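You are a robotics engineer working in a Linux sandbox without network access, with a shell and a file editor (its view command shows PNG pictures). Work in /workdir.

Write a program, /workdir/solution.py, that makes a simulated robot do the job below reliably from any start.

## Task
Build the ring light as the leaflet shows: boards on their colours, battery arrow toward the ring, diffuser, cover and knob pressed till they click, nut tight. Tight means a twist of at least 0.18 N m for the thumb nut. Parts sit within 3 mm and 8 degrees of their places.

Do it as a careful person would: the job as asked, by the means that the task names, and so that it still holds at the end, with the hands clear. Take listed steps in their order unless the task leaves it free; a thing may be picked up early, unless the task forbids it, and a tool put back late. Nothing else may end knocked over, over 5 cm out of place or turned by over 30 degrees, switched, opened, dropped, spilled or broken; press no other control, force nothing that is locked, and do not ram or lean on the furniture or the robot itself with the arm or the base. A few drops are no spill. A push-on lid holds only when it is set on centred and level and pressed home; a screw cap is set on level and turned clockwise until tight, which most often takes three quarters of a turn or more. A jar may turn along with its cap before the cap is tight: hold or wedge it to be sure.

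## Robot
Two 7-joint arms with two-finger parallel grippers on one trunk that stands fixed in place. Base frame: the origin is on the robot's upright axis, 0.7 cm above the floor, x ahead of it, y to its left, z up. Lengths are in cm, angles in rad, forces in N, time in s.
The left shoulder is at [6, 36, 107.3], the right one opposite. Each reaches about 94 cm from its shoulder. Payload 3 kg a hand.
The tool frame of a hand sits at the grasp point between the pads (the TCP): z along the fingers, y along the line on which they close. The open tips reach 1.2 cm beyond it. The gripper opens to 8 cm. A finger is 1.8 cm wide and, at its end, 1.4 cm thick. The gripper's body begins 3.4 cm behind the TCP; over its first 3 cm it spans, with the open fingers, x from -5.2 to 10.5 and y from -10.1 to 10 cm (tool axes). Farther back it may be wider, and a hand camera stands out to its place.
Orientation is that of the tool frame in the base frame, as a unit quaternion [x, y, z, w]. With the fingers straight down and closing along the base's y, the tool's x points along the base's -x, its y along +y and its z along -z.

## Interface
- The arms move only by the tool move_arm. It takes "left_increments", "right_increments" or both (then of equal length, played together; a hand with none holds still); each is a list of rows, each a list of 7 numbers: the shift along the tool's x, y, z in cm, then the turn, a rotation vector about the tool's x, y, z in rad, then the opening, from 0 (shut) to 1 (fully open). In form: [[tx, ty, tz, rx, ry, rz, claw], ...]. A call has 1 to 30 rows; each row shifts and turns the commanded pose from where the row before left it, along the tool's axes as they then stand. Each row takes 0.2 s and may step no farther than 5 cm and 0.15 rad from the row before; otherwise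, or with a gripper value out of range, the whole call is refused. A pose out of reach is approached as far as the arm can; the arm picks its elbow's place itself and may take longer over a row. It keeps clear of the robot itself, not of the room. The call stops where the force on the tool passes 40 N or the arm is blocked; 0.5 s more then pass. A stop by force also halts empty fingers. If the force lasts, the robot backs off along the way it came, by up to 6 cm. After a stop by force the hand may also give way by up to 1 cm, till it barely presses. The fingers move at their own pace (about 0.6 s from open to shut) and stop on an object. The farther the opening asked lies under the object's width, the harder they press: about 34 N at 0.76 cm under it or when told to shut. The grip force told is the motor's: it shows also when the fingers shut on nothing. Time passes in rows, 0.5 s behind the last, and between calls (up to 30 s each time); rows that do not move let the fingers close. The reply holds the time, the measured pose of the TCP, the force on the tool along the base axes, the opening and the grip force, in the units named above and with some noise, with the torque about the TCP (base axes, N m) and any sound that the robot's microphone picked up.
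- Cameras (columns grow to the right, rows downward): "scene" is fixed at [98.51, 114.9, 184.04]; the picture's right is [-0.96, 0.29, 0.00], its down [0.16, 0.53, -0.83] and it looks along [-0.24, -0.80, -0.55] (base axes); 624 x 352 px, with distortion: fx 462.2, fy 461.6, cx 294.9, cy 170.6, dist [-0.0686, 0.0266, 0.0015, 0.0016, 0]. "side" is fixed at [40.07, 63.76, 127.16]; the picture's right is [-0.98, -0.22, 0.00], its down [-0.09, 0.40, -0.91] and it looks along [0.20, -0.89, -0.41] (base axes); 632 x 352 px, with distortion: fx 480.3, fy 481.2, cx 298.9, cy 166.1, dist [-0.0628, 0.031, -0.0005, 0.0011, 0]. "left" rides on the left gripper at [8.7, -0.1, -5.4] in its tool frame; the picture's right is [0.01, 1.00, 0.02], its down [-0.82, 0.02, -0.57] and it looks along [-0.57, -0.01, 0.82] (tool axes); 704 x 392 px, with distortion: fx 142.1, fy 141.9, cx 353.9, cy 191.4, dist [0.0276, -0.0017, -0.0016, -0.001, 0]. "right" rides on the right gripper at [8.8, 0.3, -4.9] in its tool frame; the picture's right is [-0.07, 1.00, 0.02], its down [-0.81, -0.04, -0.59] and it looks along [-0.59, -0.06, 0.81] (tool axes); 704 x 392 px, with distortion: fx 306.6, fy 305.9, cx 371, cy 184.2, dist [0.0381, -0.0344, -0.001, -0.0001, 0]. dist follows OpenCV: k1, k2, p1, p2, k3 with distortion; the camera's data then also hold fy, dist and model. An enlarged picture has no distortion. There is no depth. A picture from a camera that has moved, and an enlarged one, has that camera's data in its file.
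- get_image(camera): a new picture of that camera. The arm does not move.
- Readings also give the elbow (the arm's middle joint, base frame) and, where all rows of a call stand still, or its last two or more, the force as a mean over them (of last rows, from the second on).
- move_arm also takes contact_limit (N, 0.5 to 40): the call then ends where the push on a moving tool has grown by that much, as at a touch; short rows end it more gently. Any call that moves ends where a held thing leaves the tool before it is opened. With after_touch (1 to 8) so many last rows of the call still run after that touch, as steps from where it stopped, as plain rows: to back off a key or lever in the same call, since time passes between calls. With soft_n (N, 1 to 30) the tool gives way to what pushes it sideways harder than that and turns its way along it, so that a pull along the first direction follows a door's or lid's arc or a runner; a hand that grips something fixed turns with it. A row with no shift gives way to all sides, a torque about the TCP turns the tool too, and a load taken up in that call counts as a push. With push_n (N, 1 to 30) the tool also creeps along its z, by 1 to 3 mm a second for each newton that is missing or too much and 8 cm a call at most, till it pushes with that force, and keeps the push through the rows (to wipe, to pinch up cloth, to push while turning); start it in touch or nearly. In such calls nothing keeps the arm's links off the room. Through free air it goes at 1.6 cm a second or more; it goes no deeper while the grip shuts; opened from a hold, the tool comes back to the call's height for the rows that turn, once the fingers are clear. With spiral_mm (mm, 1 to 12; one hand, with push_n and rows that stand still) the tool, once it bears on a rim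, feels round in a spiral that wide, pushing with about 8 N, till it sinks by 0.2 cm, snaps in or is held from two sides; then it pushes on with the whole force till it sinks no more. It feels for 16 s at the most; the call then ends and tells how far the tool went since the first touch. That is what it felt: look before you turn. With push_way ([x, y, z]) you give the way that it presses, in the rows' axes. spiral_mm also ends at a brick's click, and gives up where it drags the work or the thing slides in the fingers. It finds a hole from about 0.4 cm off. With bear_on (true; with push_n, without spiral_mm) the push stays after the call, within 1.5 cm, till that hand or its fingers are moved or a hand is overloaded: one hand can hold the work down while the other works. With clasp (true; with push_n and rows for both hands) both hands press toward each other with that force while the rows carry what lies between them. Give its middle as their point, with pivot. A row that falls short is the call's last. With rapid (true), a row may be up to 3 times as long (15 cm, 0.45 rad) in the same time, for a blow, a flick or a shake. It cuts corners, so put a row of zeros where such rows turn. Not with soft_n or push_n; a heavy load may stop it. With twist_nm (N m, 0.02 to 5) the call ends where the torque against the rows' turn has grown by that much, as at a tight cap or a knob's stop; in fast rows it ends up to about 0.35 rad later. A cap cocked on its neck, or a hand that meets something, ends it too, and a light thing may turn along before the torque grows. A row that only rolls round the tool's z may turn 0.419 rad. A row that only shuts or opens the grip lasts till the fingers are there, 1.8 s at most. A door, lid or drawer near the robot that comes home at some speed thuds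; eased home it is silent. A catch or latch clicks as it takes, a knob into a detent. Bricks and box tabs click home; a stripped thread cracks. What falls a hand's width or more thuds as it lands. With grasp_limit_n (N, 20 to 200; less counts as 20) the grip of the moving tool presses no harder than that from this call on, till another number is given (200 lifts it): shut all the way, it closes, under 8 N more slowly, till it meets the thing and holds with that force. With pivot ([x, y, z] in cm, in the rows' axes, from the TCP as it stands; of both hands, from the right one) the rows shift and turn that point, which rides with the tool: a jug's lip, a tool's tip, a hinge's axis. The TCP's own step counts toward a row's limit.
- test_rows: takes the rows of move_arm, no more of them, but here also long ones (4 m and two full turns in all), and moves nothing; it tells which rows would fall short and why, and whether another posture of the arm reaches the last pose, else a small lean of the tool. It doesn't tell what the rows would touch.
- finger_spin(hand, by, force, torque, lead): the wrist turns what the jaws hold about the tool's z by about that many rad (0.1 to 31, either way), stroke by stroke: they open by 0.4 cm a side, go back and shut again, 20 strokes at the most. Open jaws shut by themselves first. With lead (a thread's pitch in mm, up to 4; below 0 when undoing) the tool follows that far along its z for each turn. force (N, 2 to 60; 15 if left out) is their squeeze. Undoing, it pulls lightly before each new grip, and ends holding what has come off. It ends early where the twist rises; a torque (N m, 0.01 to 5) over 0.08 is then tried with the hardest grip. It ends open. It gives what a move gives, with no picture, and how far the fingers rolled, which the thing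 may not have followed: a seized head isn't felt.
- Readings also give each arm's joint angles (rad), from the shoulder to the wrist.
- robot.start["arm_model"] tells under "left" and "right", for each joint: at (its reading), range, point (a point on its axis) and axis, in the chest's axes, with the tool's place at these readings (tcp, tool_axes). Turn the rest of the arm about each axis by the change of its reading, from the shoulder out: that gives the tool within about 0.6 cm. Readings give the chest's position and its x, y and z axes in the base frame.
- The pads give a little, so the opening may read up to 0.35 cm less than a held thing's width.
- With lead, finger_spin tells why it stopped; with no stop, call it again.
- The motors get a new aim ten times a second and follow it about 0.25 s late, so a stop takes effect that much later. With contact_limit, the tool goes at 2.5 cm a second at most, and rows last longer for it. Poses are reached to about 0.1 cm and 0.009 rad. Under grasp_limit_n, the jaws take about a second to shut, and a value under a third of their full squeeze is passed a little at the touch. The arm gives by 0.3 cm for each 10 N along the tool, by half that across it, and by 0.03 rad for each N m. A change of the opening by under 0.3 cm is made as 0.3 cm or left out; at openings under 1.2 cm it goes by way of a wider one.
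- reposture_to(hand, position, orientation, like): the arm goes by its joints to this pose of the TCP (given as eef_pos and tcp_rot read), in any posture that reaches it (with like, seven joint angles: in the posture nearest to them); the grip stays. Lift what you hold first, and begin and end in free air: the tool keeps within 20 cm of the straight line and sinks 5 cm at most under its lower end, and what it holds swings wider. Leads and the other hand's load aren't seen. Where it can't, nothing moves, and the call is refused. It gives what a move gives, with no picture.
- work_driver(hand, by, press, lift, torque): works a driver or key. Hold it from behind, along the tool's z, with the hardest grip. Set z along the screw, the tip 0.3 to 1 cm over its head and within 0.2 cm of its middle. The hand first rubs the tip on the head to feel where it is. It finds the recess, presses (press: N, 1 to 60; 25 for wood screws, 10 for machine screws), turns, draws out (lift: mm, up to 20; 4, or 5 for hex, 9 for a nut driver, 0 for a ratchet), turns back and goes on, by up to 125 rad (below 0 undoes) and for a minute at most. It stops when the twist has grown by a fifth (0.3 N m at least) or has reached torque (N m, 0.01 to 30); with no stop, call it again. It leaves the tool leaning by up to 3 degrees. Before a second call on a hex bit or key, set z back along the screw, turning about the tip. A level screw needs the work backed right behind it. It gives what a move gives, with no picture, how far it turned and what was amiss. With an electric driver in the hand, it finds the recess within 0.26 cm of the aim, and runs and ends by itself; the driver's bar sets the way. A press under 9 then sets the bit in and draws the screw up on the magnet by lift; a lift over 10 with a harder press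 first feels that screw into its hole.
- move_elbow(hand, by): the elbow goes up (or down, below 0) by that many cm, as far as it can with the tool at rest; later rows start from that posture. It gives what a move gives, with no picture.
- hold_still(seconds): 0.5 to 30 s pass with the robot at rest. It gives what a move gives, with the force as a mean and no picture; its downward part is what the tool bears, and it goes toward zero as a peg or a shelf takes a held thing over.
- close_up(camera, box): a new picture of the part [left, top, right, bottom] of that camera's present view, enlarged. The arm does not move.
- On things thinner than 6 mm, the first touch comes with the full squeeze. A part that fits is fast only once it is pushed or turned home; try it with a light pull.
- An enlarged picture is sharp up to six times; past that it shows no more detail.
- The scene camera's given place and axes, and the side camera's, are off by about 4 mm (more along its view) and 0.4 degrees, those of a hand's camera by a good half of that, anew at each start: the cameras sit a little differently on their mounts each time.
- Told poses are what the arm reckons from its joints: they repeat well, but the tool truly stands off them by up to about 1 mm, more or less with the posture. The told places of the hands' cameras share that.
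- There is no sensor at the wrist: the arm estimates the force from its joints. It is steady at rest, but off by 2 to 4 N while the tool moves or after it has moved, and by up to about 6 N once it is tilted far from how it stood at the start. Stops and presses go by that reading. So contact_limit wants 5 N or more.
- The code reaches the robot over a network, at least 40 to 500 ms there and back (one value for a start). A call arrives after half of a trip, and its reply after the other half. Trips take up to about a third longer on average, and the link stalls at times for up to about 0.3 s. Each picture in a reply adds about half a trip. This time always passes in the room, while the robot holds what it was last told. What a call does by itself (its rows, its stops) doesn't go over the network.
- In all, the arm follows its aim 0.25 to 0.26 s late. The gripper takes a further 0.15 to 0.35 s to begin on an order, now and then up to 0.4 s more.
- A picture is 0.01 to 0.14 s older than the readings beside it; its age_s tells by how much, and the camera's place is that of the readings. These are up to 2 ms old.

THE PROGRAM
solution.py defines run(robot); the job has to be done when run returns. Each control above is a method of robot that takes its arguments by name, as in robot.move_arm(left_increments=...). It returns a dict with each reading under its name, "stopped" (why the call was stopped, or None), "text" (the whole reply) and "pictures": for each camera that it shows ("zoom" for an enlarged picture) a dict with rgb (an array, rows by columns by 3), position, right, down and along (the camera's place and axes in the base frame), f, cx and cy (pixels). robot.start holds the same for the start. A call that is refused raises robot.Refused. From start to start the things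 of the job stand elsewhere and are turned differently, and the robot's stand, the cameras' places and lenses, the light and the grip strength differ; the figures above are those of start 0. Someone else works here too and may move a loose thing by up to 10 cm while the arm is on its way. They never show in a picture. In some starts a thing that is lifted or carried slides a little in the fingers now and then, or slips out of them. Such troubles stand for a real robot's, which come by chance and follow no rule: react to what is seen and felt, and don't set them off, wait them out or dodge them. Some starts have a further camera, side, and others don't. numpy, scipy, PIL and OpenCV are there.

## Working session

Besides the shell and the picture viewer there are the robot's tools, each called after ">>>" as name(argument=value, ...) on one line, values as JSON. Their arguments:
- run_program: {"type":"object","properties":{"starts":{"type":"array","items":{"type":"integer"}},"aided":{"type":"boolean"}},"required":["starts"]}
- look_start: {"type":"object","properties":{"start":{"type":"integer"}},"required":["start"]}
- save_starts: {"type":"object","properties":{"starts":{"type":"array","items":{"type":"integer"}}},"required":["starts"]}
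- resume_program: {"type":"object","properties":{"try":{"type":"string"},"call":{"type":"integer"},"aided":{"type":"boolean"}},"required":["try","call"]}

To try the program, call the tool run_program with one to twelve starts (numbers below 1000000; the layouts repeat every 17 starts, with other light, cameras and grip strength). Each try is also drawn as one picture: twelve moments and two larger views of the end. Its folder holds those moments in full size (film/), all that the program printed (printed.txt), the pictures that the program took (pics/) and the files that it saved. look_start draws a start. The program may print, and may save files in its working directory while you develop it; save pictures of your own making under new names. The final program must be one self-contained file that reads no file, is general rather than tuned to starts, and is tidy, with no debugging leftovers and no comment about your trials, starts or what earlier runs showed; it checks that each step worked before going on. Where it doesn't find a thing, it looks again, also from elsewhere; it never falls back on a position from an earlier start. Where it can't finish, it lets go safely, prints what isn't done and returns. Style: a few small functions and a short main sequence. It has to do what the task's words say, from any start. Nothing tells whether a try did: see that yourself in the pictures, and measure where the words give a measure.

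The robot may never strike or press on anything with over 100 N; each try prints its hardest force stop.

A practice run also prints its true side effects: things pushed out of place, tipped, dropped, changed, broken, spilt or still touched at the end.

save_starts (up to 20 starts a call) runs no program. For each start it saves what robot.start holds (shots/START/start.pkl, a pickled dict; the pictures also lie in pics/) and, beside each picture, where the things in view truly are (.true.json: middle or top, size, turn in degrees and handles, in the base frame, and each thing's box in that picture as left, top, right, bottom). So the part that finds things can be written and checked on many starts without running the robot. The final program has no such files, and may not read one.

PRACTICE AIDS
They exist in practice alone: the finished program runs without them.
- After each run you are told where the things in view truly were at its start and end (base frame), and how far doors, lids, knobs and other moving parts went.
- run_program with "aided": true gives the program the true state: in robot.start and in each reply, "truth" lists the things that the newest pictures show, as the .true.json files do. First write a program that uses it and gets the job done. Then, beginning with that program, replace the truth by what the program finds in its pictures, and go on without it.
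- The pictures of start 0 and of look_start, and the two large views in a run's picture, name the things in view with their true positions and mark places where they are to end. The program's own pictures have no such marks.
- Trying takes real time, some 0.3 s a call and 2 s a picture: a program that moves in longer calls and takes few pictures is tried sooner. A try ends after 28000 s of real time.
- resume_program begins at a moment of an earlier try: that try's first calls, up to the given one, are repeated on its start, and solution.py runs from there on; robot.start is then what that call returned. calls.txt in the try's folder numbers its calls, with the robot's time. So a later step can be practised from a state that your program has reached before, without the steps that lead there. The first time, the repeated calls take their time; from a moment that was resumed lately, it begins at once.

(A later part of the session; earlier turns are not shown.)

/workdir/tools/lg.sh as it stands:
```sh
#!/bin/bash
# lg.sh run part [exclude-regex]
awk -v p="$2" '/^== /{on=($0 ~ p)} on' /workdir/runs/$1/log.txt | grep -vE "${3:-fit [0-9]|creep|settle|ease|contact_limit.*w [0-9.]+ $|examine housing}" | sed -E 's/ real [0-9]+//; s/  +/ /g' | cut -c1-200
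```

```bash
cd /workdir && cat src/f_plan.py src/g_work.py
```

```text
# ---------------------------------------------------------------- choosing a grasp

Grasp = namedtuple("Grasp", "cost tool width opening firm")
Plan = namedtuple("Plan", "cost grasp goal")
PITCHES = (0, 12, 22, 32, 42, -10, -18)


def grasps(part, scale):
    """Ways to hold the part; tool is the hand's pose in the part's frame."""
    for hold, pitch, room in itertools.product(part.holds, PITCHES, (1.2, 0.5)):
        lean, width = np.radians(pitch), hold.width * scale
        opening, height = min(width + room, OPEN), 1.2 * np.cos(lean) + 0.9 * abs(np.sin(lean))
        tips = rigid(sized(np.eye(4), scale) @ hold.tips)
        tool = tips @ hand(0.5 * np.sin(lean), 0, height, 0, pitch)
        body = apply(tool, BODY) / scale
        clear = (body[:, 2] > part.shape.read(part.shape.heights, body[:, :2]) + 0.15).all()
        if clear and opening > width + 0.1:
            cost = hold.cost + abs(pitch) / 15 + 1 / (opening - width)
            yield Grasp(cost, tool, width, opening, hold.cost < MAKESHIFT)


class Planner:
    """Weighs the ways to move one part among all the others."""

    def __init__(self, bench, part):
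        self.bench, self.part, self.grasps = bench, part, list(grasps(part, bench.scale))
        self.tight, self.roomy = (Relief(bench, margin, part) for margin in (0.1, 0.6))

    def effort(self, tool, opening):
        """The cost of having the hand at this pose; infinite if it can't be there."""
        cost, points = self.bench.arm.strain(tool), hand_points(opening)
        if cost == np.inf or self.tight.gap(tool, points) < 0.05:
            return np.inf
        return cost + 3 * (self.roomy.gap(tool, points) < 0.05)

    def plan(self, start, goals, firmly=False):
        """The easiest way to take the part from start to one of the goals, or None."""
        best, arm, part = Plan(np.inf, None, None), self.bench.arm, self.part
        picks = [(grasp.cost + self.effort(rigid(start) @ grasp.tool, grasp.opening), grasp)
                 for grasp in self.grasps if grasp.firm or not firmly]
        for (first, grasp), goal, turn in itertools.product(
                sorted(picks, key=lambda pick: pick[0]), goals, range(0, 360, part.period)):
            if first >= best.cost:
                break
            goal = goal @ frame(yaw=turn)
            before, after = rigid(start) @ grasp.tool, rigid(goal) @ grasp.tool
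            swing = arm.twist(after) + arm.bearing(after) - arm.twist(before) - arm.bearing(before)
            cost = first + self.effort(after, grasp.width + 0.5)
            cost += abs(swing) * (30 + part.shape.radius ** 2) / 1e4 + distance(start, goal) / 30
            if cost < best.cost:
                best = Plan(cost, grasp, goal)
        return best if best.grasp else None

    def spots(self, beyond=0.0):
        """Poses for the part on free mat, the nearest first."""
        bench, pose = self.bench, self.part.pose
        free = bench.mat & (self.roomy.height(CHART) < bench.level + 0.1)
        free, spots = ndimage.distance_transform_edt(free) * CELL > 0.9, []
        places = CHART[::10, ::10][free[::10, ::10]]
        for turn in range(0, self.part.period, 45):
            lying = sized(frame(z=bench.level, yaw=yaw_of(pose) + turn), bench.scale)
            feet = places[:, None] + apply(lying, self.part.shape.surface(20))[:, :2]
            room = ndimage.map_coordinates(free, ((feet - CORNER) / CELL).T, order=0).all(0)
            spots += [frame(*place) @ lying for place in places[room]]
        return sorted((spot for spot in spots if distance(spot, pose) >= beyond),
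                      key=lambda spot: distance(spot, pose))

    def stopover(self, seats):
        """An easy move to a free spot from which the part can be taken to a seat, or None."""
        start, ways = self.part.pose, []
        for spot in self.spots()[:240] if self.plan(start, [start]) else []:
            there, onward = self.plan(start, [spot]), self.plan(spot, seats, firmly=True)
            if there and onward:
                ways.append(there._replace(cost=there.cost + onward.cost))
            if len(ways) == 12:
                break
        return min(ways, key=lambda way: way.cost, default=None)


# ---------------------------------------------------------------- handling the parts

def pick(bench, part, grasp):
    """Closes in on the part by sight, grips it, and notes how it sits in the fingers."""
    def above(height):
        return rigid(part.pose) @ raised(grasp.tool, height)

    arm, views = bench.arm, []
    over = part.shape.top * bench.scale + 0.35 - apply(grasp.tool, PAD)[:, 2].min()
    arm.opening = grasp.opening
    travel(bench, above(7))
    track(bench, part, views)
    arm.reach(above(over), stride=2)
    track(bench, part, views)
    arm.settle(above(over))
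    arm.unloaded = arm.read("ft_force")
    if arm.shift((above(0) - above(over))[:3, 3], stride=0.5, contact_limit=10):
        raise Trouble(f"the fingers met something beside the {part.name}")
    arm.grip(0)
    if abs(arm.width + 0.1 - grasp.width) > 0.3:
        raise Trouble(f"the fingers missed the {part.name}")
    track(bench, part, [])
    bench.held, bench.grip, bench.taken_from = part, inv(arm.pose) @ part.pose, part.pose


def let_go(bench):
    """Opens the fingers a little and lifts them off."""
    bench.solids()
    bench.held = None
    bench.arm.grip(max(bench.arm.opening, bench.arm.width + 0.6))
    bench.arm.shift([0, 0, 4.5], stride=1)


def set_down(bench, pose):
    arm = bench.arm
    travel(bench, raised(pose @ inv(bench.grip), 1.5))
    with suppress(Trouble):
        check_grip(bench)
    arm.reach(raised(pose @ inv(bench.grip), 1))
    arm.touch_down(6)
    arm.ease()
    let_go(bench)


def free_hand(bench):
    """After a mishap: lays down what is still held, and lifts the open fingers."""
    arm = bench.arm
    for _ in range(3):
        if bench.held and arm.width > 0.4:
            planner = Planner(bench, bench.held)
            spot = min([*planner.spots(), bench.taken_from],
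                       key=lambda spot: distance(spot, arm.pose) / 10 + 5 * spot[2, 3]
                       + planner.effort(raised(spot @ inv(bench.grip), 1), arm.width + 1.2))
            with suppress(Trouble):
                return set_down(bench, spot)
    return let_go(bench)


def set_in(bench, part, seat):
    """Lines the held part up over its seat by sight, and lowers it in by touch."""
    def above(height):
        return raised(bench.housing.pose @ seat @ inv(bench.grip), height * bench.scale)

    def is_in():
        way_left = ((arm.pose - above(part.rest)) @ bench.grip)[2, 3]
        arm.ease()
        return way_left < 0.22

    arm = bench.arm
    for ring in (arc(0.1)[::20], arc(0.2)[::12], arc(0.1)[10::20]):
        views = []
        travel(bench, above(part.entry + 1.8))
        for _ in range(2):
            check_grip(bench)
            track(bench, bench.housing, views, seat)
            arm.reach(above(part.entry + 0.6), stride=1)
        for offset in [(0, 0), *-ring, (0, 0)]:
            arm.settle(frame(*offset) @ above(part.entry + 0.5), bench.grip[:3, 3])
            arm.touch_down(8)
            if is_in():
                return let_go(bench)
        arm.move(arm.aim, push_n=14, spiral_mm=3, push_way=(-arm.pose[2, :3]).tolist())
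        arm.bear(10)
        if is_in():
            return let_go(bench)
    raise Trouble(f"the {part.name} does not go in")


def advance(bench, part):
    """One move: the part to its seat, else to a better place, else its neighbour out of the way."""
    planner, seats = Planner(bench, part), [bench.housing.pose @ seat for seat in part.seats]
    plan = planner.plan(part.pose, seats, firmly=True)
    if plan:
        pick(bench, part, plan.grasp)
        return set_in(bench, part, inv(bench.housing.pose) @ plan.goal)
    plan = planner.stopover(seats)
    others = [other for other in bench.loose if other is not part and other.pose is not None
              and distance(other.pose, part.pose) < other.shape.radius + part.shape.radius + 2]
    if others and not plan:
        part = min(others, key=lambda other: distance(other.pose, part.pose))
        locate(bench, part)
        planner = Planner(bench, part)
        plan = planner.plan(part.pose, planner.spots(beyond=10)[:12])
    if not plan:
        raise Trouble(f"the {part.name} can't be gripped where it lies")
    pick(bench, part, plan.grasp)
    return set_down(bench, plan.goal)


# ---------------------------------------------------------------- making the parts fast

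THREAD = 0.1


def press_home(bench, part):
    """Presses on the part with the fingertips till it clicks; a ring is spanned by open fingers."""
    arm, planner, top = bench.arm, Planner(bench, part), part.shape.top * bench.scale
    hole = norm(part.shape.surface(4)[:, :2], axis=1).min() * bench.scale + 0.25
    opening, offset = (OPEN, np.sqrt(hole ** 2 - 5.3 ** 2)) if hole > 5.3 else (0, 0)
    tools = [frame(*part.pose[:3, 3], yaw) @ hand(offset, 0, top + 1.8, 0)
             for yaw in yaw_of(bench.housing.pose) + np.arange(0, 360, 90)]
    for tool in sorted(tools, key=lambda tool: planner.effort(tool, opening)):
        if not arm.clicked and planner.effort(tool, opening) < np.inf:
            arm.opening = opening
            travel(bench, raised(tool, 1))
            arm.settle(tool)
            arm.touch_down(12)
            for force in (18, 24, 29, 33):
                if not arm.clicked:
                    arm.bear(force)
            arm.ease()
            arm.shift([0, 0, 3])
    if not arm.clicked:
        raise Trouble(f"the {part.name} did not click")


def screw_tight(bench, nut):
    """Turns the nut down in strokes of the wrist, till it stops three fresh grips in a row.

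    A stop recoils a little, so one more short stroke follows. The hand presses down all the
    while, so that the housing does not turn along.
    """
    arm, width, refusals = bench.arm, nut.holds[0].width * bench.scale, 0
    nut.pose = sized(frame(*nut.pose[:3, 3], arm.bearing(nut.pose) + 180), bench.scale)
    pick(bench, nut, Grasp(0, hand(0, 0, 0.85 * bench.scale + 1.2, 0), width, width + 0.6, True))
    bench.held, start = None, levelled(arm.pose) @ hand(0, 0, 0, 180)
    bottom = (bench.housing.pose @ nut.seats[0])[2, 3]
    while True:
        arm.bear(12)
        stroke, limit = (235, 0.26) if refusals < 3 else (24, 0.6)
        arm.move(arm.aim @ frame(yaw=stroke), push_n=12, twist_nm=limit)
        angle = arm.twist(start) - arm.twist(arm.pose)
        refusals = refusals + 1 if angle < 30 else 0
        arm.ease()
        arm.grip(width + 0.6)
        start, nut.pose = (raised(pose, -THREAD * angle / 360) for pose in (start, nut.pose))
        if refusals == 4 or nut.pose[2, 3] < bottom - 0.4:
            break
        arm.settle(start)
        arm.grip(0)
    arm.shift([0, 0, 4.5], stride=1)
    locate(bench, nut)
    if refusals < 4 or nut.pose[2, 3] > bottom + 0.25:
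        raise Trouble("the nut is not tight yet")
```

```bash
cd /workdir && cat src/h_main.py src/z_debug.py; cat tools/mk.sh tools/sh.sh
```

```text
# ---------------------------------------------------------------- the job

def holds(turns, width, tip, cost=0, x=0, y=0):
    """Holds with the hand turned so, at both signs of the offsets along its own x and y."""
    return [Hold(frame(yaw=turn) @ frame(*offset, tip), width, cost)
            for turn in turns for offset in itertools.product({x, -x}, {y, -y})]


def kit():
    """The loose parts, in the order of the leaflet."""
    by_x, by_y, around, tray = (90, 270), (0, 180), range(0, 360, ROUND), frame(TRAY, 0, FLOOR)
    board = (holds(by_y, 1.8, 0.55) + holds(by_y, 1.8, 1.05, MAKESHIFT)
             + holds(by_x, 1.4, 0.55, MAKESHIFT) + holds(by_x, 1.4, 1.05, MAKESHIFT))
    battery = (holds(by_y, 3.6, 1.1) + holds(by_y, 3.6, 1.1, MAKESHIFT, x=2)
               + holds(by_x, 6, 1.1, MAKESHIFT))
    cover = [hold for tip, cost in ((0.7, 0), (1.3, 1.2), (1.75, 2.1)) for hold in
             holds(by_y, 4.8, tip, cost) + holds(by_y, 4.8, tip, cost + MAKESHIFT + 1, x=2.7)
             + holds(by_x, 7.2, tip, cost + MAKESHIFT)
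             + holds(by_x, 7.2, tip, cost + MAKESHIFT + 1, x=1.9)]
    cradle = (holds(by_x, 2.8, 0.2) + holds(by_x, 2.8, 0.2, MAKESHIFT, x=2)
              + holds(by_y, 0.85, 2.4, MAKESHIFT, y=4.18)
              + holds(by_x, 2.8, 2.4, MAKESHIFT + 2, x=4.2))
    return [
        *[Part(f"{name} board", BOARDS[colour], [], board)
          for name, colour in (("yellow", YELLOW), ("blue", BLUE)) for _ in range(2)],
        Part("diffuser", DIFFUSER, [frame(z=FLOOR)], holds(around, 4.2, 0.5, y=POCKET), ROUND,
             rest=0.1, fasten=press_home),
        Part("battery", BATTERY, [tray], battery),
        Part("cover", COVER, [tray], cover, 180, entry=2.1, rest=0.15, fasten=press_home),
        Part("cradle", CRADLE, [frame(z=HUB)], cradle, 180, entry=1.85),
        Part("nut", NUT, [frame(z=HUB + 0.8)], holds(around, 2.6, 0.6), ROUND,
             entry=1.1, rest=0.65, fasten=screw_tight),
        Part("knob", KNOB, [frame(SHAFT, 0, HUB)], holds(around, 2.2, 0.45), ROUND,
             rest=0.2, fasten=press_home)]


def seat_taken(bench, part):
    """The number of the seat in which the part is seen to sit, or None."""
    for number, seat in enumerate(part.seats):
        offset = inv(bench.housing.pose @ seat) @ part.pose
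        lift = (apply(offset, part.shape.points) - part.shape.points)[:, 2].max()
        if (norm(offset[:2, 3]) < 0.28 and lift < part.rest + 0.35
                and abs(wrap(yaw_of(offset), part.period)) <= ROUND / 2):
            return number
    return None


def build_in(bench, part):
    """Moves the part till it is seen in its seat, and makes it fast there."""
    housing, bench.arm.clicked = bench.housing, False
    for attempt in range(10):
        try:
            locate(bench, housing)
            locate(bench, part)
            number = seat_taken(bench, part)
            if number is None:
                advance(bench, part)
                continue
            if part.fasten:
                part.fasten(bench, part)
            housing.shape = housing.shape.joined(part.shape, part.seats.pop(number),
                                                 part.shape in (DIFFUSER, COVER, CRADLE))
            return bench.loose.remove(part)
        except Trouble as trouble:
            print(f"{part.name}: {trouble}")
            free_hand(bench)
    raise Trouble(f"the {part.name} could not be fitted")


def run(robot):
    bench, idle = Bench(robot, kit()), Arm(robot, "left")
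    try:
        idle.reach(hand(*idle.shoulder + [32, 2, 3], 0))
        set_up(bench)
        while bench.loose:
            build_in(bench, bench.loose[0])
        print("The ring light is built.")
    except (Trouble, robot.Refused) as trouble:
        print(f"Stopped: {trouble}. Not done:", ", ".join(part.name for part in bench.loose))
    with suppress(Trouble):
        travel(bench, hand(*bench.arm.shoulder + [45, 0, 0], 0))


# ================================================================ DEBUG LAYER (practice only)
import time, traceback, pickle, zlib, base64
np.set_printoptions(precision=2, suppress=True, linewidth=200)
LOGF = open('log.txt', 'w'); G = dict(n=0, bench=None, pic=0, tag='', truth={}, t0=time.time())
def log(*a): print(*a, file=LOGF, flush=True)
def extra(r): return ' | '.join(l.split('; the commanded')[0] for l in r['text'].split('\n') if not l.startswith(('left_','right_','time','chest','right joints','left joints')))
def draw(view, shape, pose, txt=''):
    im = np.clip(255*(view.rgb[..., ::-1]/255)**.7, 0, 255).astype(np.uint8).copy()
    for u in view.project(apply(pose, shape.points)[view.shown(shape, pose)]):
        cv2.circle(im, tuple(int(round(x*8)) for x in u), 9, (0, 0, 255), -1, cv2.LINE_AA, 3)
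    cv2.putText(im, txt, (3, 40), 0, .7, (255, 0, 255), 2); return im
def ps(p): return 'None' if p is None else '[%.2f %.2f %.2f y%.1f t%.1f]' % (*p[:3, 3], yaw_of(p), tilt_of(p))
_fit = fit
def fit(views, shape, pose, axes, span, slack=0.0):
    f = _fit(views, shape, pose, axes, span, slack)
    if G['tag'] not in ('take_stock', 'find_housing'):
        d = step_of(inv(axes) @ f.pose @ inv(pose) @ axes); G['n'] += 1
        log('      fit', G['n'], G['tag'], 'v%d dof%d q%.2f' % (len(views), np.count_nonzero(span), f.quality), 'n%d' % sum(len(m.points) for m in f.matches), 'mm', (d[:3]*10).round(1), 'deg', np.degrees(d[3:]).round(1))
        if views: cv2.imwrite('f%03d.jpg' % G['n'], draw(views[-1], shape, f.pose, '%d %s %.2f' % (G['n'], G['tag'], f.quality)), [cv2.IMWRITE_JPEG_QUALITY, 70])
    return f
def wrapf(name, before=None, after=None):
    f = globals()[name]
    def g(*a, **k):
        old = G['tag']; G['tag'] = name
        if before: log(before(*a, **k))
        try: r = f(*a, **k)
        except Trouble as e:
            log('  TROUBLE in', name, str(e)[:90]); raise
        finally: G['tag'] = old
        if after: log(after(r, *a, **k))
        return r
    globals()[name] = g
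def now(): return 'call %d t=%.0f real %.0f' % (G['calls'], G['bench'].arm.reading['time'], time.time()-G['t0'])
wrapf('build_in', lambda b, p: '== %s %s' % (p.name, now()))
wrapf('survey', lambda b, s: '  survey %s %s' % (s, now()))
wrapf('take_stock', None, lambda r, b, v: '  stock ' + ' '.join(p.name[:6]+ps(p.pose) for p in b.loose))
wrapf('find_housing', None, lambda r, b, v: '  housing %s level %.2f' % (ps(b.housing.pose), b.level))
wrapf('find_surroundings', None, lambda r, b, v: '  easel %s counter %.1f tint %s' % (ps(b.easel.pose), b.counter, b.tint))
wrapf('calibrate', None, lambda r, b: '  cal %s s %.4f mount %s' % (ps(b.housing.pose), b.scale, list(step_of(b.mount).round(4).tolist())))
wrapf('examine', None, lambda r, b, p, g: '  examine %s %s -> %s %s %s' % (p.name, ps(g), r, ps(p.pose), now()))
wrapf('track'); wrapf('check_grip')
wrapf('pick', lambda b, p, g: '  pick %s pitch %.0f w %.2f open %.2f h %.2f twist %.0f stretch %.1f %s' % (p.name, np.degrees(np.arcsin(g.tool[2, 0])), g.width, g.opening, g.tool[2, 3], b.arm.twist(rigid(p.pose)@g.tool), b.arm.stretch(rigid(p.pose)@g.tool), now()),
      lambda r, b, p, g: '  picked w %.2f F %.0f' % (b.arm.width, b.arm.read('grip_force')))
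def _si(b, p, s): G['seat'] = s; t = b.housing.pose@s@inv(b.grip); return '  set_in twist %.0f stretch %.1f %s' % (b.arm.twist(t), b.arm.stretch(t), now())
wrapf('set_in', _si)
wrapf('set_down', lambda b, p: '  set_down %s %s' % (ps(p), now()))
wrapf('free_hand', lambda b: '  free_hand w %.2f %s' % (b.arm.width, now()))
wrapf('press_home', lambda b, p: '  press_home %s' % now()); wrapf('screw_tight', lambda b, p: '  screw %s' % now())
wrapf('seat_taken', None, lambda r, b, p: '  seat_taken %s %s' % (r, ps(min((inv(b.housing.pose@s)@p.pose for s in p.seats), key=lambda o: norm(o[:3, 3])))))
def wrapm(name):
    f = getattr(Arm, name)
    def g(self, *a, **k):
        c0 = G['calls']; r = f(self, *a, **k); b = G['bench']
        rel = (inv(rigid(b.housing.pose@G['seat']))@self.pose@rigid(b.grip)) if b.held and 'seat' in G else None
        if name == 'settle':
            pt = a[1] if len(a) > 1 else (0, 0, 0); log('    settle', G['calls']-c0, (apply(a[0], pt)-apply(self.pose, pt))*10)
        elif name != 'move' or r or set(k)-{'stride'} or 'heard' in self.reading['text']:
            log('    '+name, [x for x in a if np.isscalar(x)], sorted(set(k)-{'stride'}), G['calls']-c0, 'F', self.read('ft_force')-self.unloaded, 'rel '+ps(rel) if rel is not None and norm(rel[:3, 3]) < 4 else 'tcp %s tw %.0f Mz %.2f w %.2f' % (self.pose[:3, 3], self.twist(self.pose), self.read('moment')[2], self.width), extra(self.reading)[:150], *([(t['name'][-5:], t['yaw'], t['foot_top_z'][0]) for t in self.robot.get_image(camera='right').get('truth', []) if 'housing' in t['name'] or 'nut' in t['name']] if 'twist_nm' in k else []))
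        return r
    setattr(Arm, name, g)
for n_ in ('move', 'bear', 'ease', 'settle'): wrapm(n_)
G['joined'] = []; ALLS = [*BOARDS.values(), DIFFUSER, BATTERY, COVER, CRADLE, NUT, KNOB]
_joined = Shape.joined
def joined(self, o, pose, snug): G['joined'].append((ALLS.index(o), pose, snug)); return _joined(self, o, pose, snug)
Shape.joined = joined
def state(b):
    a = b.arm
    return dict(b={k: getattr(b, k) for k in ('mount', 'level', 'scale', 'counter', 'tint', 'mat')}, H=b.housing.pose, E=b.easel.pose, J=list(G['joined']), calls=G['calls'],
                loose=[(p.pose, p.seats) for p in b.loose], a=dict({k: getattr(a, k) for k in ('shoulder', 'camera', 'aim', 'opening', 'clicked', 'unloaded')}, lens=dict(a.lens, rgb=a.lens['rgb']*0)))
def restore(S, robot=None):
    b = Bench.__new__(Bench); a = b.arm = Arm.__new__(Arm); vars(b).update(S['b']); vars(a).update(S['a'], robot=robot, side='right', reading=robot and robot.start)
    b.housing, b.easel = Part('housing', HOUSING, pose=S['H']), Part('easel', EASEL, pose=S['E']); b.loose = kit()[-len(S['loose']):]; b.held = b.grip = b.taken_from = None
    for p, (pose, seats) in zip(b.loose, S['loose']): p.pose, p.seats = pose, seats
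    for i, pose, snug in S['J']: b.housing.shape = b.housing.shape.joined(ALLS[i], pose, snug)
    G['bench'] = b; G['calls'] = S['calls']; return b
def saving(name):
    f = globals()[name]
    def g(b, p):
        if p is not b.housing: open('s%04d.pkz' % G['calls'], 'wb').write(zlib.compress(pickle.dumps(state(b))))
        return f(b, p)
    globals()[name] = g
saving('locate'); saving('advance')
_binit = Bench.__init__
def binit(self, *a): _binit(self, *a); G['bench'] = self
Bench.__init__ = binit
class Spy:
    def __init__(s, r): s.r = r; s.start = r.start; s.Refused = r.Refused; G['calls'] = 0
    def __getattr__(s, n):
        def f(**k): G['calls'] += 1; return getattr(s.r, n)(**k)
        return f
_run = run
def run(robot):
    try: _run(Spy(robot))
    except Exception: log(traceback.format_exc()); print(traceback.format_exc()[-400:])
    log('END', now())
#!/bin/bash
cd /workdir; if [ "$1" = final ]; then cat src/[a-h]_*.py > solution.py; else cat src/[a-h]_*.py src/z_debug.py > solution.py; fi; python3 -m py_compile solution.py && wc -l solution.py
#!/bin/bash
/workdir/tools/lg.sh "$1" "$2" "$3" | sed -E "s/the right tool went since the first touch//; s/\['push_n', 'push_way', 'spiral_mm'\]/spiral/; s/\(right hand\)//; s/: the torque grew by the amount asked//; s/\['push_n', 'twist_nm'\]/T/; s/ \[\]//g; s/ call [0-9]+ t=[0-9]+$//; s/examine ([a-z ]+) \[[^]]*\] ->/ex \1/" | cut -c1-170
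```

>>> run_program(starts=[170,171,172,173,174,175,176,178,179,180], aided=true)

```text
start 170: the program ran to its end; ended at 1673 s after 1064 calls; force stops 0; side effects: none; picture: runs/023_start170/film.png
truly, at the start (base frame, cm): ring light housing middle [70.3, -29.4, 76.4], turned -95.0 degrees; yellow light board middle [62.2, -57.7, 75.6], turned 82.0 degrees; blue light board middle [55.7, -55.7, 75.6], turned -120.0 degrees; yellow light board middle [79.7, -57.5, 75.6], turned 80.0 degrees; blue light board middle [69.2, -57.7, 75.6], turned 67.0 degrees; battery pack middle [54.9, -41.7, 75.8], turned 121.0 degrees; phone cradle middle [57.0, -11.2, 76.8], turned -169.0 degrees; battery cover middle [80.0, -40.5, 76.0], turned 85.0 degrees; diffuser ring middle [72.5, 0.8, 75.8], turned 27.0 degrees; thumb nut middle [54.7, -30.6, 75.5], turned -134.0 degrees; dimmer knob middle [77.7, -49.0, 75.5], turned -40.0 degrees; pair of orange shorts middle [73.1, 37.9, 93.6], its own corners (two of the hem, then the upper outer ends) [[69.0, 39.4, 90.4], [68.2, 27.5, 90.5], [78.9, 25.4, 90.8], [82.9, 39.2, 90.6]], the middle of its top edge [74.5, 30.0, 90.5], 18% lying open
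truly, at the end (base frame, cm): ring light housing middle [70.1, -23.0, 76.4], turned -98.0 degrees; yellow light board middle [78.8, -17.6, 76.6], turned -98.0 degrees; blue light board middle [69.9, -24.4, 76.6], turned 173.0 degrees; yellow light board middle [62.9, -15.5, 76.6], turned 83.0 degrees; blue light board middle [71.9, -8.6, 76.6], turned -7.0 degrees; battery pack middle [68.9, -32.4, 76.9], turned -97.0 degrees; phone cradle middle [70.9, -16.4, 78.2], turned 83.0 degrees; battery cover middle [68.8, -32.4, 77.0], turned 82.0 degrees; diffuser ring middle [70.9, -16.4, 76.9], turned 25.0 degrees; thumb nut middle [70.9, -16.4, 77.8], turned 111.0 degrees; dimmer knob middle [68.0, -38.6, 77.0], turned -17.0 degrees; pair of orange shorts middle [73.1, 37.9, 93.6], its own corners (two of the hem, then the upper outer ends) [[69.0, 39.4, 90.4], [68.2, 27.5, 90.5], [78.9, 25.4, 90.8], [82.9, 39.2, 90.6]], the middle of its top edge [74.5, 30.0, 90.5], 18% lying open; green backdrop board middle [78.4, -27.5, 74.2], turned -95.0 degrees
cover: the housing is no longer where it was
The ring light is built.

start 171: the program ran to its end; ended at 1208 s after 832 calls; force stops 0; side effects: none; picture: runs/023_start171/film.png
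truly, at the start (base frame, cm): ring light housing middle [73.9, -18.3, 76.6], turned -81.0 degrees; yellow light board middle [88.2, -46.5, 75.8], turned 59.0 degrees; blue light board middle [64.3, -50.4, 75.8], turned 98.0 degrees; yellow light board middle [80.9, -49.1, 75.8], turned 85.0 degrees; blue light board middle [72.7, -50.0, 75.8], turned 97.0 degrees; battery pack middle [64.5, -36.4, 76.0], turned 4.0 degrees; phone cradle middle [59.7, -1.2, 77.0], turned -42.0 degrees; battery cover middle [85.3, -29.5, 76.2], turned 77.0 degrees; diffuser ring middle [70.6, 15.7, 76.0], turned 95.0 degrees; thumb nut middle [59.1, -23.1, 75.7], turned -12.0 degrees; dimmer knob middle [89.7, -34.4, 75.7], turned -24.0 degrees
truly, at the end (base frame, cm): ring light housing middle [73.9, -18.4, 76.6], turned -81.0 degrees; yellow light board middle [80.6, -10.7, 76.8], turned -81.0 degrees; blue light board middle [71.8, -4.3, 76.8], turned 9.0 degrees; yellow light board middle [65.2, -13.2, 76.8], turned 99.0 degrees; blue light board middle [74.1, -19.6, 76.8], turned -171.0 degrees; battery pack middle [75.4, -27.5, 77.2], turned -81.0 degrees; phone cradle middle [72.9, -12.0, 78.4], turned -80.0 degrees; battery cover middle [75.4, -27.6, 77.2], turned 99.0 degrees; diffuser ring middle [72.9, -12.0, 77.1], turned 91.0 degrees; thumb nut middle [72.9, -12.0, 78.0], turned -139.0 degrees; dimmer knob middle [76.3, -33.6, 77.2], turned 60.0 degrees; pair of orange shorts middle [65.3, 49.1, 93.9], its own corners (two of the hem, then the upper outer ends) [[61.0, 49.7, 90.7], [62.5, 37.9, 90.7], [73.4, 37.8, 91.0], [74.7, 52.1, 90.8]], the middle of its top edge [68.1, 41.6, 90.7], 18% lying open
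The ring light is built.

start 172: the program ran to its end; ended at 1304 s after 871 calls; force stops 0; side effects: none; picture: runs/023_start172/film.png
truly, at the start (base frame, cm): ring light housing middle [72.5, -24.4, 76.4], turned -100.0 degrees; yellow light board middle [67.4, -51.8, 75.5], turned -113.0 degrees; blue light board middle [58.5, -51.1, 75.5], turned 81.0 degrees; yellow light board middle [73.7, -53.3, 75.5], turned 73.0 degrees; blue light board middle [82.4, -53.0, 75.5], turned 113.0 degrees; battery pack middle [59.7, -39.1, 75.7], turned -80.0 degrees; phone cradle middle [61.9, -4.1, 76.8], turned -149.0 degrees; battery cover middle [83.2, -35.3, 76.0], turned 84.0 degrees; diffuser ring middle [76.6, 7.1, 75.8], turned 16.0 degrees; thumb nut middle [60.7, -27.2, 75.4], turned 35.0 degrees; dimmer knob middle [81.3, -43.0, 75.5], turned 87.0 degrees; green backdrop board middle [81.3, -22.5, 74.2], turned -95.0 degrees
truly, at the end (base frame, cm): ring light housing middle [72.6, -24.3, 76.4], turned -100.0 degrees; yellow light board middle [81.6, -19.1, 76.6], turned -100.0 degrees; blue light board middle [72.3, -25.6, 76.6], turned 171.0 degrees; yellow light board middle [65.8, -16.4, 76.6], turned 81.0 degrees; blue light board middle [75.0, -9.7, 76.6], turned -9.0 degrees; battery pack middle [71.0, -33.8, 77.0], turned -100.0 degrees; phone cradle middle [73.8, -17.7, 78.2], turned -100.0 degrees; battery cover middle [71.0, -33.8, 77.0], turned 80.0 degrees; diffuser ring middle [73.7, -17.7, 76.9], turned 17.0 degrees; thumb nut middle [73.7, -17.7, 77.8], turned -176.0 degrees; dimmer knob middle [69.9, -40.0, 77.0], turned 108.0 degrees; pair of orange shorts middle [74.0, 39.7, 93.6], its own corners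 (two of the hem, then the upper outer ends) [[70.0, 41.1, 90.4], [69.4, 29.1, 90.4], [80.2, 27.3, 90.7], [83.8, 41.1, 90.5]], the middle of its top edge [75.6, 31.8, 90.4], 18% lying open
truly, parts that move: top sink unit drawer slides from 0 (shut) to 475 (open) mm: 0 at the start, 0 to 0 on the way, 0 at the end
The ring light is built.

start 173: the program ran to its end; ended at 1313 s after 929 calls; force stops 0; side effects: none; picture: runs/023_start173/film.png
truly, at the start (base frame, cm): ring light housing middle [71.3, -28.2, 76.2], turned -93.0 degrees; yellow light board middle [64.3, -57.2, 75.4], turned 92.0 degrees; blue light board middle [55.9, -54.7, 75.4], turned 107.0 degrees; yellow light board middle [82.5, -57.0, 75.4], turned -80.0 degrees; blue light board middle [71.4, -55.3, 75.4], turned 97.0 degrees; battery pack middle [57.2, -41.6, 75.6], turned 97.0 degrees; phone cradle middle [57.8, -8.6, 76.6], turned -149.0 degrees; battery cover middle [81.5, -38.7, 75.8], turned 87.0 degrees; diffuser ring middle [74.6, 4.1, 75.7], turned -64.0 degrees; thumb nut middle [55.9, -33.2, 75.3], turned -71.0 degrees; dimmer knob middle [82.7, -45.5, 75.3], turned -89.0 degrees; pair of orange shorts middle [71.7, 38.2, 93.4], its own corners (two of the hem, then the upper outer ends) [[67.6, 39.5, 90.2], [67.2, 27.6, 90.3], [78.0, 25.9, 90.6], [81.5, 39.8, 90.4]], the middle of its top edge [73.4, 30.4, 90.3], 18% lying open
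truly, at the end (base frame, cm): ring light housing middle [71.7, -28.3, 76.2], turned -89.0 degrees; yellow light board middle [63.4, -21.6, 76.5], turned 91.0 degrees; blue light board middle [71.7, -29.6, 76.5], turned -180.0 degrees; yellow light board middle [79.7, -21.3, 76.5], turned -90.0 degrees; blue light board middle [71.4, -13.3, 76.5], turned 1.0 degrees; battery pack middle [71.8, -38.0, 76.9], turned -89.0 degrees; phone cradle middle [71.5, -21.5, 78.1], turned 92.0 degrees; battery cover middle [71.9, -38.0, 76.9], turned 91.0 degrees; diffuser ring middle [71.6, -21.4, 76.8], turned -62.0 degrees; thumb nut middle [71.6, -21.4, 77.7], turned -5.0 degrees; dimmer knob middle [72.0, -44.4, 76.9], turned -43.0 degrees; pair of orange shorts middle [71.7, 38.2, 93.4], its own corners (two of the hem, then the upper outer ends) [[67.6, 39.5, 90.2], [67.2, 27.6, 90.3], [78.0, 25.9, 90.6], [81.5, 39.8, 90.4]], the middle of its top edge [73.4, 30.4, 90.3], 18% lying open; green backdrop board middle [79.3, -26.0, 74.0], turned -93.0 degrees
truly, parts that move: top sink unit drawer slides from 0 (shut) to 475 (open) mm: 0 at the start, 0 to 0 on the way, 0 at the end
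blue board: the blue board is no longer where it was
The ring light is built.

start 174: the program ran to its end; ended at 1209 s after 868 calls; force stops 0; side effects: none; picture: runs/023_start174/film.png
truly, at the start (base frame, cm): ring light housing middle [72.1, -26.2, 76.3], turned -85.0 degrees; yellow light board middle [65.6, -56.7, 75.6], turned 118.0 degrees; blue light board middle [58.3, -56.8, 75.6], turned -37.0 degrees; yellow light board middle [72.9, -57.0, 75.6], turned 92.0 degrees; blue light board middle [82.1, -57.3, 75.6], turned 79.0 degrees; battery pack middle [60.4, -42.8, 75.8], turned -153.0 degrees; phone cradle middle [60.1, -10.1, 76.7], turned 179.0 degrees; battery cover middle [81.9, -39.6, 76.0], turned 69.0 degrees; diffuser ring middle [74.1, 4.7, 75.8], turned -10.0 degrees; thumb nut middle [59.8, -32.6, 75.5], turned 180.0 degrees; dimmer knob middle [82.0, -47.2, 75.5], turned -103.0 degrees
truly, at the end (base frame, cm): ring light housing middle [72.5, -26.2, 76.3], turned -80.0 degrees; yellow light board middle [64.4, -21.6, 76.5], turned 100.0 degrees; blue light board middle [70.2, -13.2, 76.5], turned 10.0 degrees; yellow light board middle [78.6, -18.9, 76.5], turned -79.0 degrees; blue light board middle [72.7, -27.4, 76.5], turned -170.0 degrees; battery pack middle [74.1, -34.8, 76.7], turned -80.0 degrees; phone cradle middle [71.4, -20.3, 78.0], turned 100.0 degrees; battery cover middle [74.1, -34.7, 76.9], turned 100.0 degrees; diffuser ring middle [71.5, -20.3, 76.8], turned 1.0 degrees; thumb nut middle [71.5, -20.3, 77.6], turned -15.0 degrees; dimmer knob middle [75.1, -40.3, 76.9], turned -38.0 degrees; pair of orange shorts middle [72.6, 40.2, 93.7], its own corners (two of the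 hem, then the upper outer ends) [[68.5, 41.4, 90.5], [68.4, 29.5, 90.5], [79.1, 28.0, 90.8], [82.4, 42.0, 90.6]], the middle of its top edge [74.4, 32.4, 90.5], 18% lying open
battery: the battery is no longer where it was
The ring light is built.

start 175: the program ran to its end; ended at 1531 s after 852 calls; force stops 0; side effects: none; picture: runs/023_start175/film.png
truly, at the start (base frame, cm): ring light housing middle [70.4, -27.7, 76.4], turned -91.0 degrees; yellow light board middle [64.6, -56.7, 75.7], turned -85.0 degrees; blue light board middle [54.4, -55.4, 75.7], turned 76.0 degrees; yellow light board middle [71.9, -55.5, 75.7], turned -80.0 degrees; blue light board middle [79.4, -55.8, 75.7], turned -54.0 degrees; battery pack middle [59.3, -39.1, 75.8], turned -132.0 degrees; phone cradle middle [60.0, -5.2, 76.7], turned -153.0 degrees; battery cover middle [80.9, -38.2, 76.0], turned 86.0 degrees; diffuser ring middle [72.9, 7.2, 75.9], turned -100.0 degrees; thumb nut middle [56.8, -28.6, 75.6], turned -74.0 degrees; dimmer knob middle [81.3, -45.7, 75.6], turned 72.0 degrees
truly, at the end (base frame, cm): ring light housing middle [71.0, -27.8, 76.4], turned -83.0 degrees; yellow light board middle [77.2, -21.2, 76.6], turned -82.0 degrees; blue light board middle [71.1, -28.9, 76.6], turned -173.0 degrees; yellow light board middle [63.4, -22.9, 76.6], turned 97.0 degrees; blue light board middle [69.3, -15.2, 76.6], turned 7.0 degrees; battery pack middle [72.0, -36.1, 76.9], turned -83.0 degrees; phone cradle middle [70.2, -22.1, 78.0], turned 97.0 degrees; battery cover middle [72.0, -36.1, 77.0], turned 97.0 degrees; diffuser ring middle [70.2, -22.0, 76.8], turned -88.0 degrees; thumb nut middle [70.2, -22.0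, 77.6], turned 119.0 degrees; dimmer knob middle [72.7, -41.5, 76.9], turned 129.0 degrees; pair of orange shorts middle [72.3, 40.0, 93.8], its own corners (two of the hem, then the upper outer ends) [[68.2, 41.3, 90.6], [67.9, 29.3, 90.6], [78.6, 27.7, 90.9], [82.0, 41.6, 90.7]], the middle of its top edge [74.0, 32.2, 90.6], 18% lying open; green backdrop board middle [79.2, -24.6, 74.4], turned -94.0 degrees
truly, parts that move: top sink unit drawer slides from 0 (shut) to 475 (open) mm: 0 at the start, 0 to 0 on the way, 0 at the end
The ring light is built.

start 176: the program ran to its end; ended at 1477 s after 1026 calls; force stops 1, the hardest at 40 N; side effects: none; picture: runs/023_start176/film.png
truly, at the start (base frame, cm): ring light housing middle [76.5, -15.4, 77.9], turned -97.0 degrees; yellow light board middle [88.7, -46.8, 77.1], turned 126.0 degrees; blue light board middle [73.3, -48.0, 77.1], turned -97.0 degrees; yellow light board middle [79.8, -46.5, 77.1], turned 92.0 degrees; blue light board middle [63.8, -48.5, 77.1], turned 61.0 degrees; battery pack middle [66.7, -29.5, 77.3], turned -19.0 degrees; phone cradle middle [61.5, 3.1, 78.2], turned -31.0 degrees; battery cover middle [84.3, -27.1, 77.5], turned 73.0 degrees; diffuser ring middle [75.0, 14.6, 77.3], turned 75.0 degrees; thumb nut middle [64.9, -21.8, 77.0], turned -86.0 degrees; dimmer knob middle [86.6, -34.3, 77.1], turned 121.0 degrees; pair of orange shorts middle [66.9, 48.4, 95.2], its own corners (two of the hem, then the upper outer ends) [[62.6, 49.1, 92.0], [64.0, 37.2, 92.0], [74.9, 37.0, 92.3], [76.4, 51.3, 92.1]], the middle of its top edge [69.7, 40.8, 92.0], 18% lying open; green backdrop board middle [83.6, -13.9, 75.8], turned -88.0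 degrees
truly, at the end (base frame, cm): ring light housing middle [77.0, -15.5, 77.9], turned -92.0 degrees; yellow light board middle [84.6, -9.5, 78.1], turned -91.0 degrees; blue light board middle [77.4, -2.0, 78.1], turned -1.0 degrees; yellow light board middle [69.8, -9.1, 78.1], turned 88.0 degrees; blue light board middle [76.9, -16.7, 78.1], turned 178.0 degrees; battery pack middle [76.6, -24.2, 78.4], turned -92.0 degrees; phone cradle middle [77.2, -9.4, 79.6], turned -92.0 degrees; battery cover middle [76.6, -24.2, 78.5], turned 88.0 degrees; diffuser ring middle [77.2, -9.4, 78.3], turned 73.0 degrees; thumb nut middle [77.2, -9.4, 79.1], turned 179.0 degrees; dimmer knob middle [76.4, -30.0, 78.4], turned 131.0 degrees; pair of orange shorts middle [66.9, 48.4, 95.2], its own corners (two of the hem, then the upper outer ends) [[62.6, 49.1, 92.0], [64.0, 37.2, 92.0], [74.9, 37.0, 92.3], [76.4, 51.3, 92.1]], the middle of its top edge [69.7, 40.8, 92.0], 18% lying open
yellow board: the yellow board is no longer where it was
knob: stopped in row 5 (right hand): the force on the tool passed its limit at 40 N (the readings are from after the stop); the commanded pose is now the measured one
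The ring light is built.

start 178: the program ran to its end; ended at 1252 s after 894 calls; force stops 0; side effects: none; picture: runs/023_start178/film.png
truly, at the start (base frame, cm): ring light housing middle [74.7, -20.6, 77.6], turned -73.0 degrees; yellow light board middle [63.8, -53.3, 76.8], turned 120.0 degrees; blue light board middle [89.3, -50.1, 76.8], turned 111.0 degrees; yellow light board middle [78.9, -50.9, 76.8], turned 116.0 degrees; blue light board middle [73.0, -51.3, 76.8], turned -89.0 degrees; battery pack middle [64.7, -35.1, 77.0], turned 178.0 degrees; phone cradle middle [61.2, -4.8, 77.9], turned 118.0 degrees; battery cover middle [85.6, -33.4, 77.2], turned 92.0 degrees; diffuser ring middle [75.0, 7.3, 77.1], turned 57.0 degrees; thumb nut middle [63.4, -27.8, 76.8], turned 44.0 degrees; dimmer knob middle [85.6, -39.0, 76.8], turned 58.0 degrees; pair of orange shorts middle [68.0, 45.4, 95.0], its own corners (two of the hem, then the upper outer ends) [[63.8, 46.3, 91.8], [64.8, 34.4, 91.9], [75.7, 33.9, 92.2], [77.6, 48.1, 92.0]], the middle of its top edge [70.6, 37.8, 91.9], 18% lying open
truly, at the end (base frame, cm): ring light housing middle [74.6, -20.7, 77.6], turned -72.0 degrees; yellow light board middle [79.5, -12.9, 77.8], turned -72.0 degrees; blue light board middle [70.5, -8.4, 77.8], turned 18.0 degrees; yellow light board middle [66.1, -17.2, 77.8], turned 107.0 degrees; blue light board middle [75.0, -21.8, 77.8], turned -162.0 degrees; battery pack middle [77.1, -28.7, 78.1], turned -72.0 degrees; phone cradle middle [72.7, -15.1, 79.2], turned 108.0 degrees; battery cover middle [77.1, -28.7, 78.2], turned 108.0 degrees; diffuser ring middle [72.8, -15.1, 78.0], turned 54.0 degrees; thumb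 nut middle [72.8, -15.1, 78.8], turned 167.0 degrees; dimmer knob middle [78.8, -33.9, 78.1], turned 147.0 degrees; pair of orange shorts middle [68.0, 45.4, 95.0], its own corners (two of the hem, then the upper outer ends) [[63.8, 46.3, 91.8], [64.8, 34.4, 91.9], [75.7, 33.9, 92.2], [77.6, 48.1, 92.0]], the middle of its top edge [70.6, 37.8, 91.9], 18% lying open
The ring light is built.

start 179: the program ran to its end; ended at 1922 s after 1089 calls; force stops 0; side effects: none; picture: runs/023_start179/film.png
truly, at the start (base frame, cm): ring light housing middle [73.0, -17.3, 77.5], turned -82.0 degrees; yellow light board middle [85.2, -45.1, 76.7], turned 95.0 degrees; blue light board middle [61.6, -44.1, 76.7], turned 82.0 degrees; yellow light board middle [78.3, -44.6, 76.7], turned -110.0 degrees; blue light board middle [69.5, -48.4, 76.7], turned 65.0 degrees; battery pack middle [62.9, -29.0, 76.9], turned 158.0 degrees; phone cradle middle [59.9, -0.6, 77.8], turned -98.0 degrees; battery cover middle [84.3, -25.5, 77.1], turned -103.0 degrees; diffuser ring middle [75.1, 11.6, 76.9], turned 123.0 degrees; thumb nut middle [60.5, -20.9, 76.6], turned -61.0 degrees; dimmer knob middle [84.4, -35.5, 76.6], turned 25.0 degrees; pair of orange shorts middle [66.2, 49.3, 94.9], its own corners (two of the hem, then the upper outer ends) [[61.9, 50.1, 91.7], [63.1, 38.2, 91.7], [73.9, 37.8, 92.0], [75.7, 52.1, 91.8]], the middle of its top edge [68.8, 41.7, 91.7], 18% lying open; green backdrop board middle [81.8, -14.3, 75.4], turned -87.0 degrees
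truly, at the end (base frame, cm): ring light housing middle [73.1, -17.3, 77.5], turned -82.0 degrees; yellow light board middle [64.9, -12.2, 77.7], turned 98.0 degrees; blue light board middle [71.1, -3.9, 77.7], turned 8.0 degrees; yellow light board middle [79.5, -10.1, 77.7], turned -81.0 degrees; blue light board middle [73.3, -18.5, 77.7], turned -172.0 degrees; battery pack middle [74.4, -26.0, 78.0], turned -82.0 degrees; phone cradle middle [72.2, -11.2, 79.2], turned -82.0 degrees; battery cover middle [74.3, -26.1, 78.1], turned -82.0 degrees; diffuser ring middle [72.2, -11.2, 77.9], turned 126.0 degrees; thumb nut middle [72.2, -11.2, 78.8], turned -99.0 degrees; dimmer knob middle [75.2, -31.8, 78.0], turned -176.0 degrees; pair of orange shorts middle [66.2, 49.3, 94.9], its own corners (two of the hem, then the upper outer ends) [[61.9, 50.1, 91.7], [63.1, 38.2, 91.7], [73.9, 37.8, 92.0], [75.7, 52.1, 91.8]], the middle of its top edge [68.8, 41.7, 91.7], 18% lying open
blue board: the blue board is no longer where it was
cradle: stopped in row 15 (right hand): the held thing left the tool; the commanded pose is now the measured one
knob: stopped in row 11 (right hand): the held thing left the tool; the commanded pose is now the measured one
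knob: the knob is not to be seen
knob: the knob is no longer where it was
The ring light is built.

start 180: the program ran to its end; ended at 1153 s after 838 calls; force stops 0; side effects: none; picture: runs/023_start180/film.png
truly, at the start (base frame, cm): ring light housing middle [74.6, -14.7, 77.9], turned -76.0 degrees; yellow light board middle [62.7, -44.3, 77.1], turned 86.0 degrees; blue light board middle [72.6, -43.6, 77.1], turned -78.0 degrees; yellow light board middle [88.2, -40.9, 77.1], turned 118.0 degrees; blue light board middle [81.6, -42.7, 77.1], turned -43.0 degrees; battery pack middle [66.8, -27.8, 77.3], turned 51.0 degrees; phone cradle middle [58.9, 0.7, 78.2], turned -160.0 degrees; battery cover middle [85.8, -23.7, 77.5], turned 86.0 degrees; diffuser ring middle [72.6, 15.3, 77.4], turned -35.0 degrees; thumb nut middle [63.1, -19.0, 77.0], turned -106.0 degrees; dimmer knob middle [86.8, -31.5, 77.1], turned 59.0 degrees; green backdrop board middle [82.5, -9.9, 75.9], turned -82.0 degrees; pair of orange shorts middle [62.6, 52.7, 95.3], its own corners (two of the hem, then the upper outer ends) [[58.3, 53.2, 92.1], [60.2, 41.4, 92.1], [71.1, 41.8, 92.4], [71.9, 56.2, 92.2]], the middle of its top edge [65.7, 45.4, 92.1], 18% lying open; ring light leaflet middle [99.0, -7.6, 89.2], turned -82.0 degrees
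truly, at the end (base frame, cm): ring light housing middle [74.4, -14.6, 77.9], turned -76.0 degrees; yellow light board middle [79.8, -7.0, 78.1], turned -76.0 degrees; blue light board middle [71.1, -1.8, 78.1], turned 15.0 degrees; yellow light board middle [65.8, -10.6, 78.1], turned 104.0 degrees; blue light board middle [74.7, -15.8, 78.1], turned -166.0 degrees; battery pack middle [76.5, -22.9, 78.4], turned -76.0 degrees; phone cradle middle [72.9, -8.8, 79.5], turned 104.0 degrees; battery cover middle [76.5, -22.9, 78.5], turned 104.0 degrees; diffuser ring middle [72.9, -8.8, 78.3], turned -35.0 degrees; thumb nut middle [72.9, -8.8, 79.1], turned 82.0 degrees; dimmer knob middle [77.9, -28.3, 78.4], turned 157.0 degrees; pair of orange shorts middle [62.6, 52.7, 95.3], its own corners (two of the hem, then the upper outer ends) [[58.3, 53.2, 92.1], [60.2, 41.4, 92.1], [71.1, 41.8, 92.4], [71.9, 56.2, 92.2]], the middle of its top edge [65.7, 45.4, 92.1], 18% lying open
The ring light is built.
```

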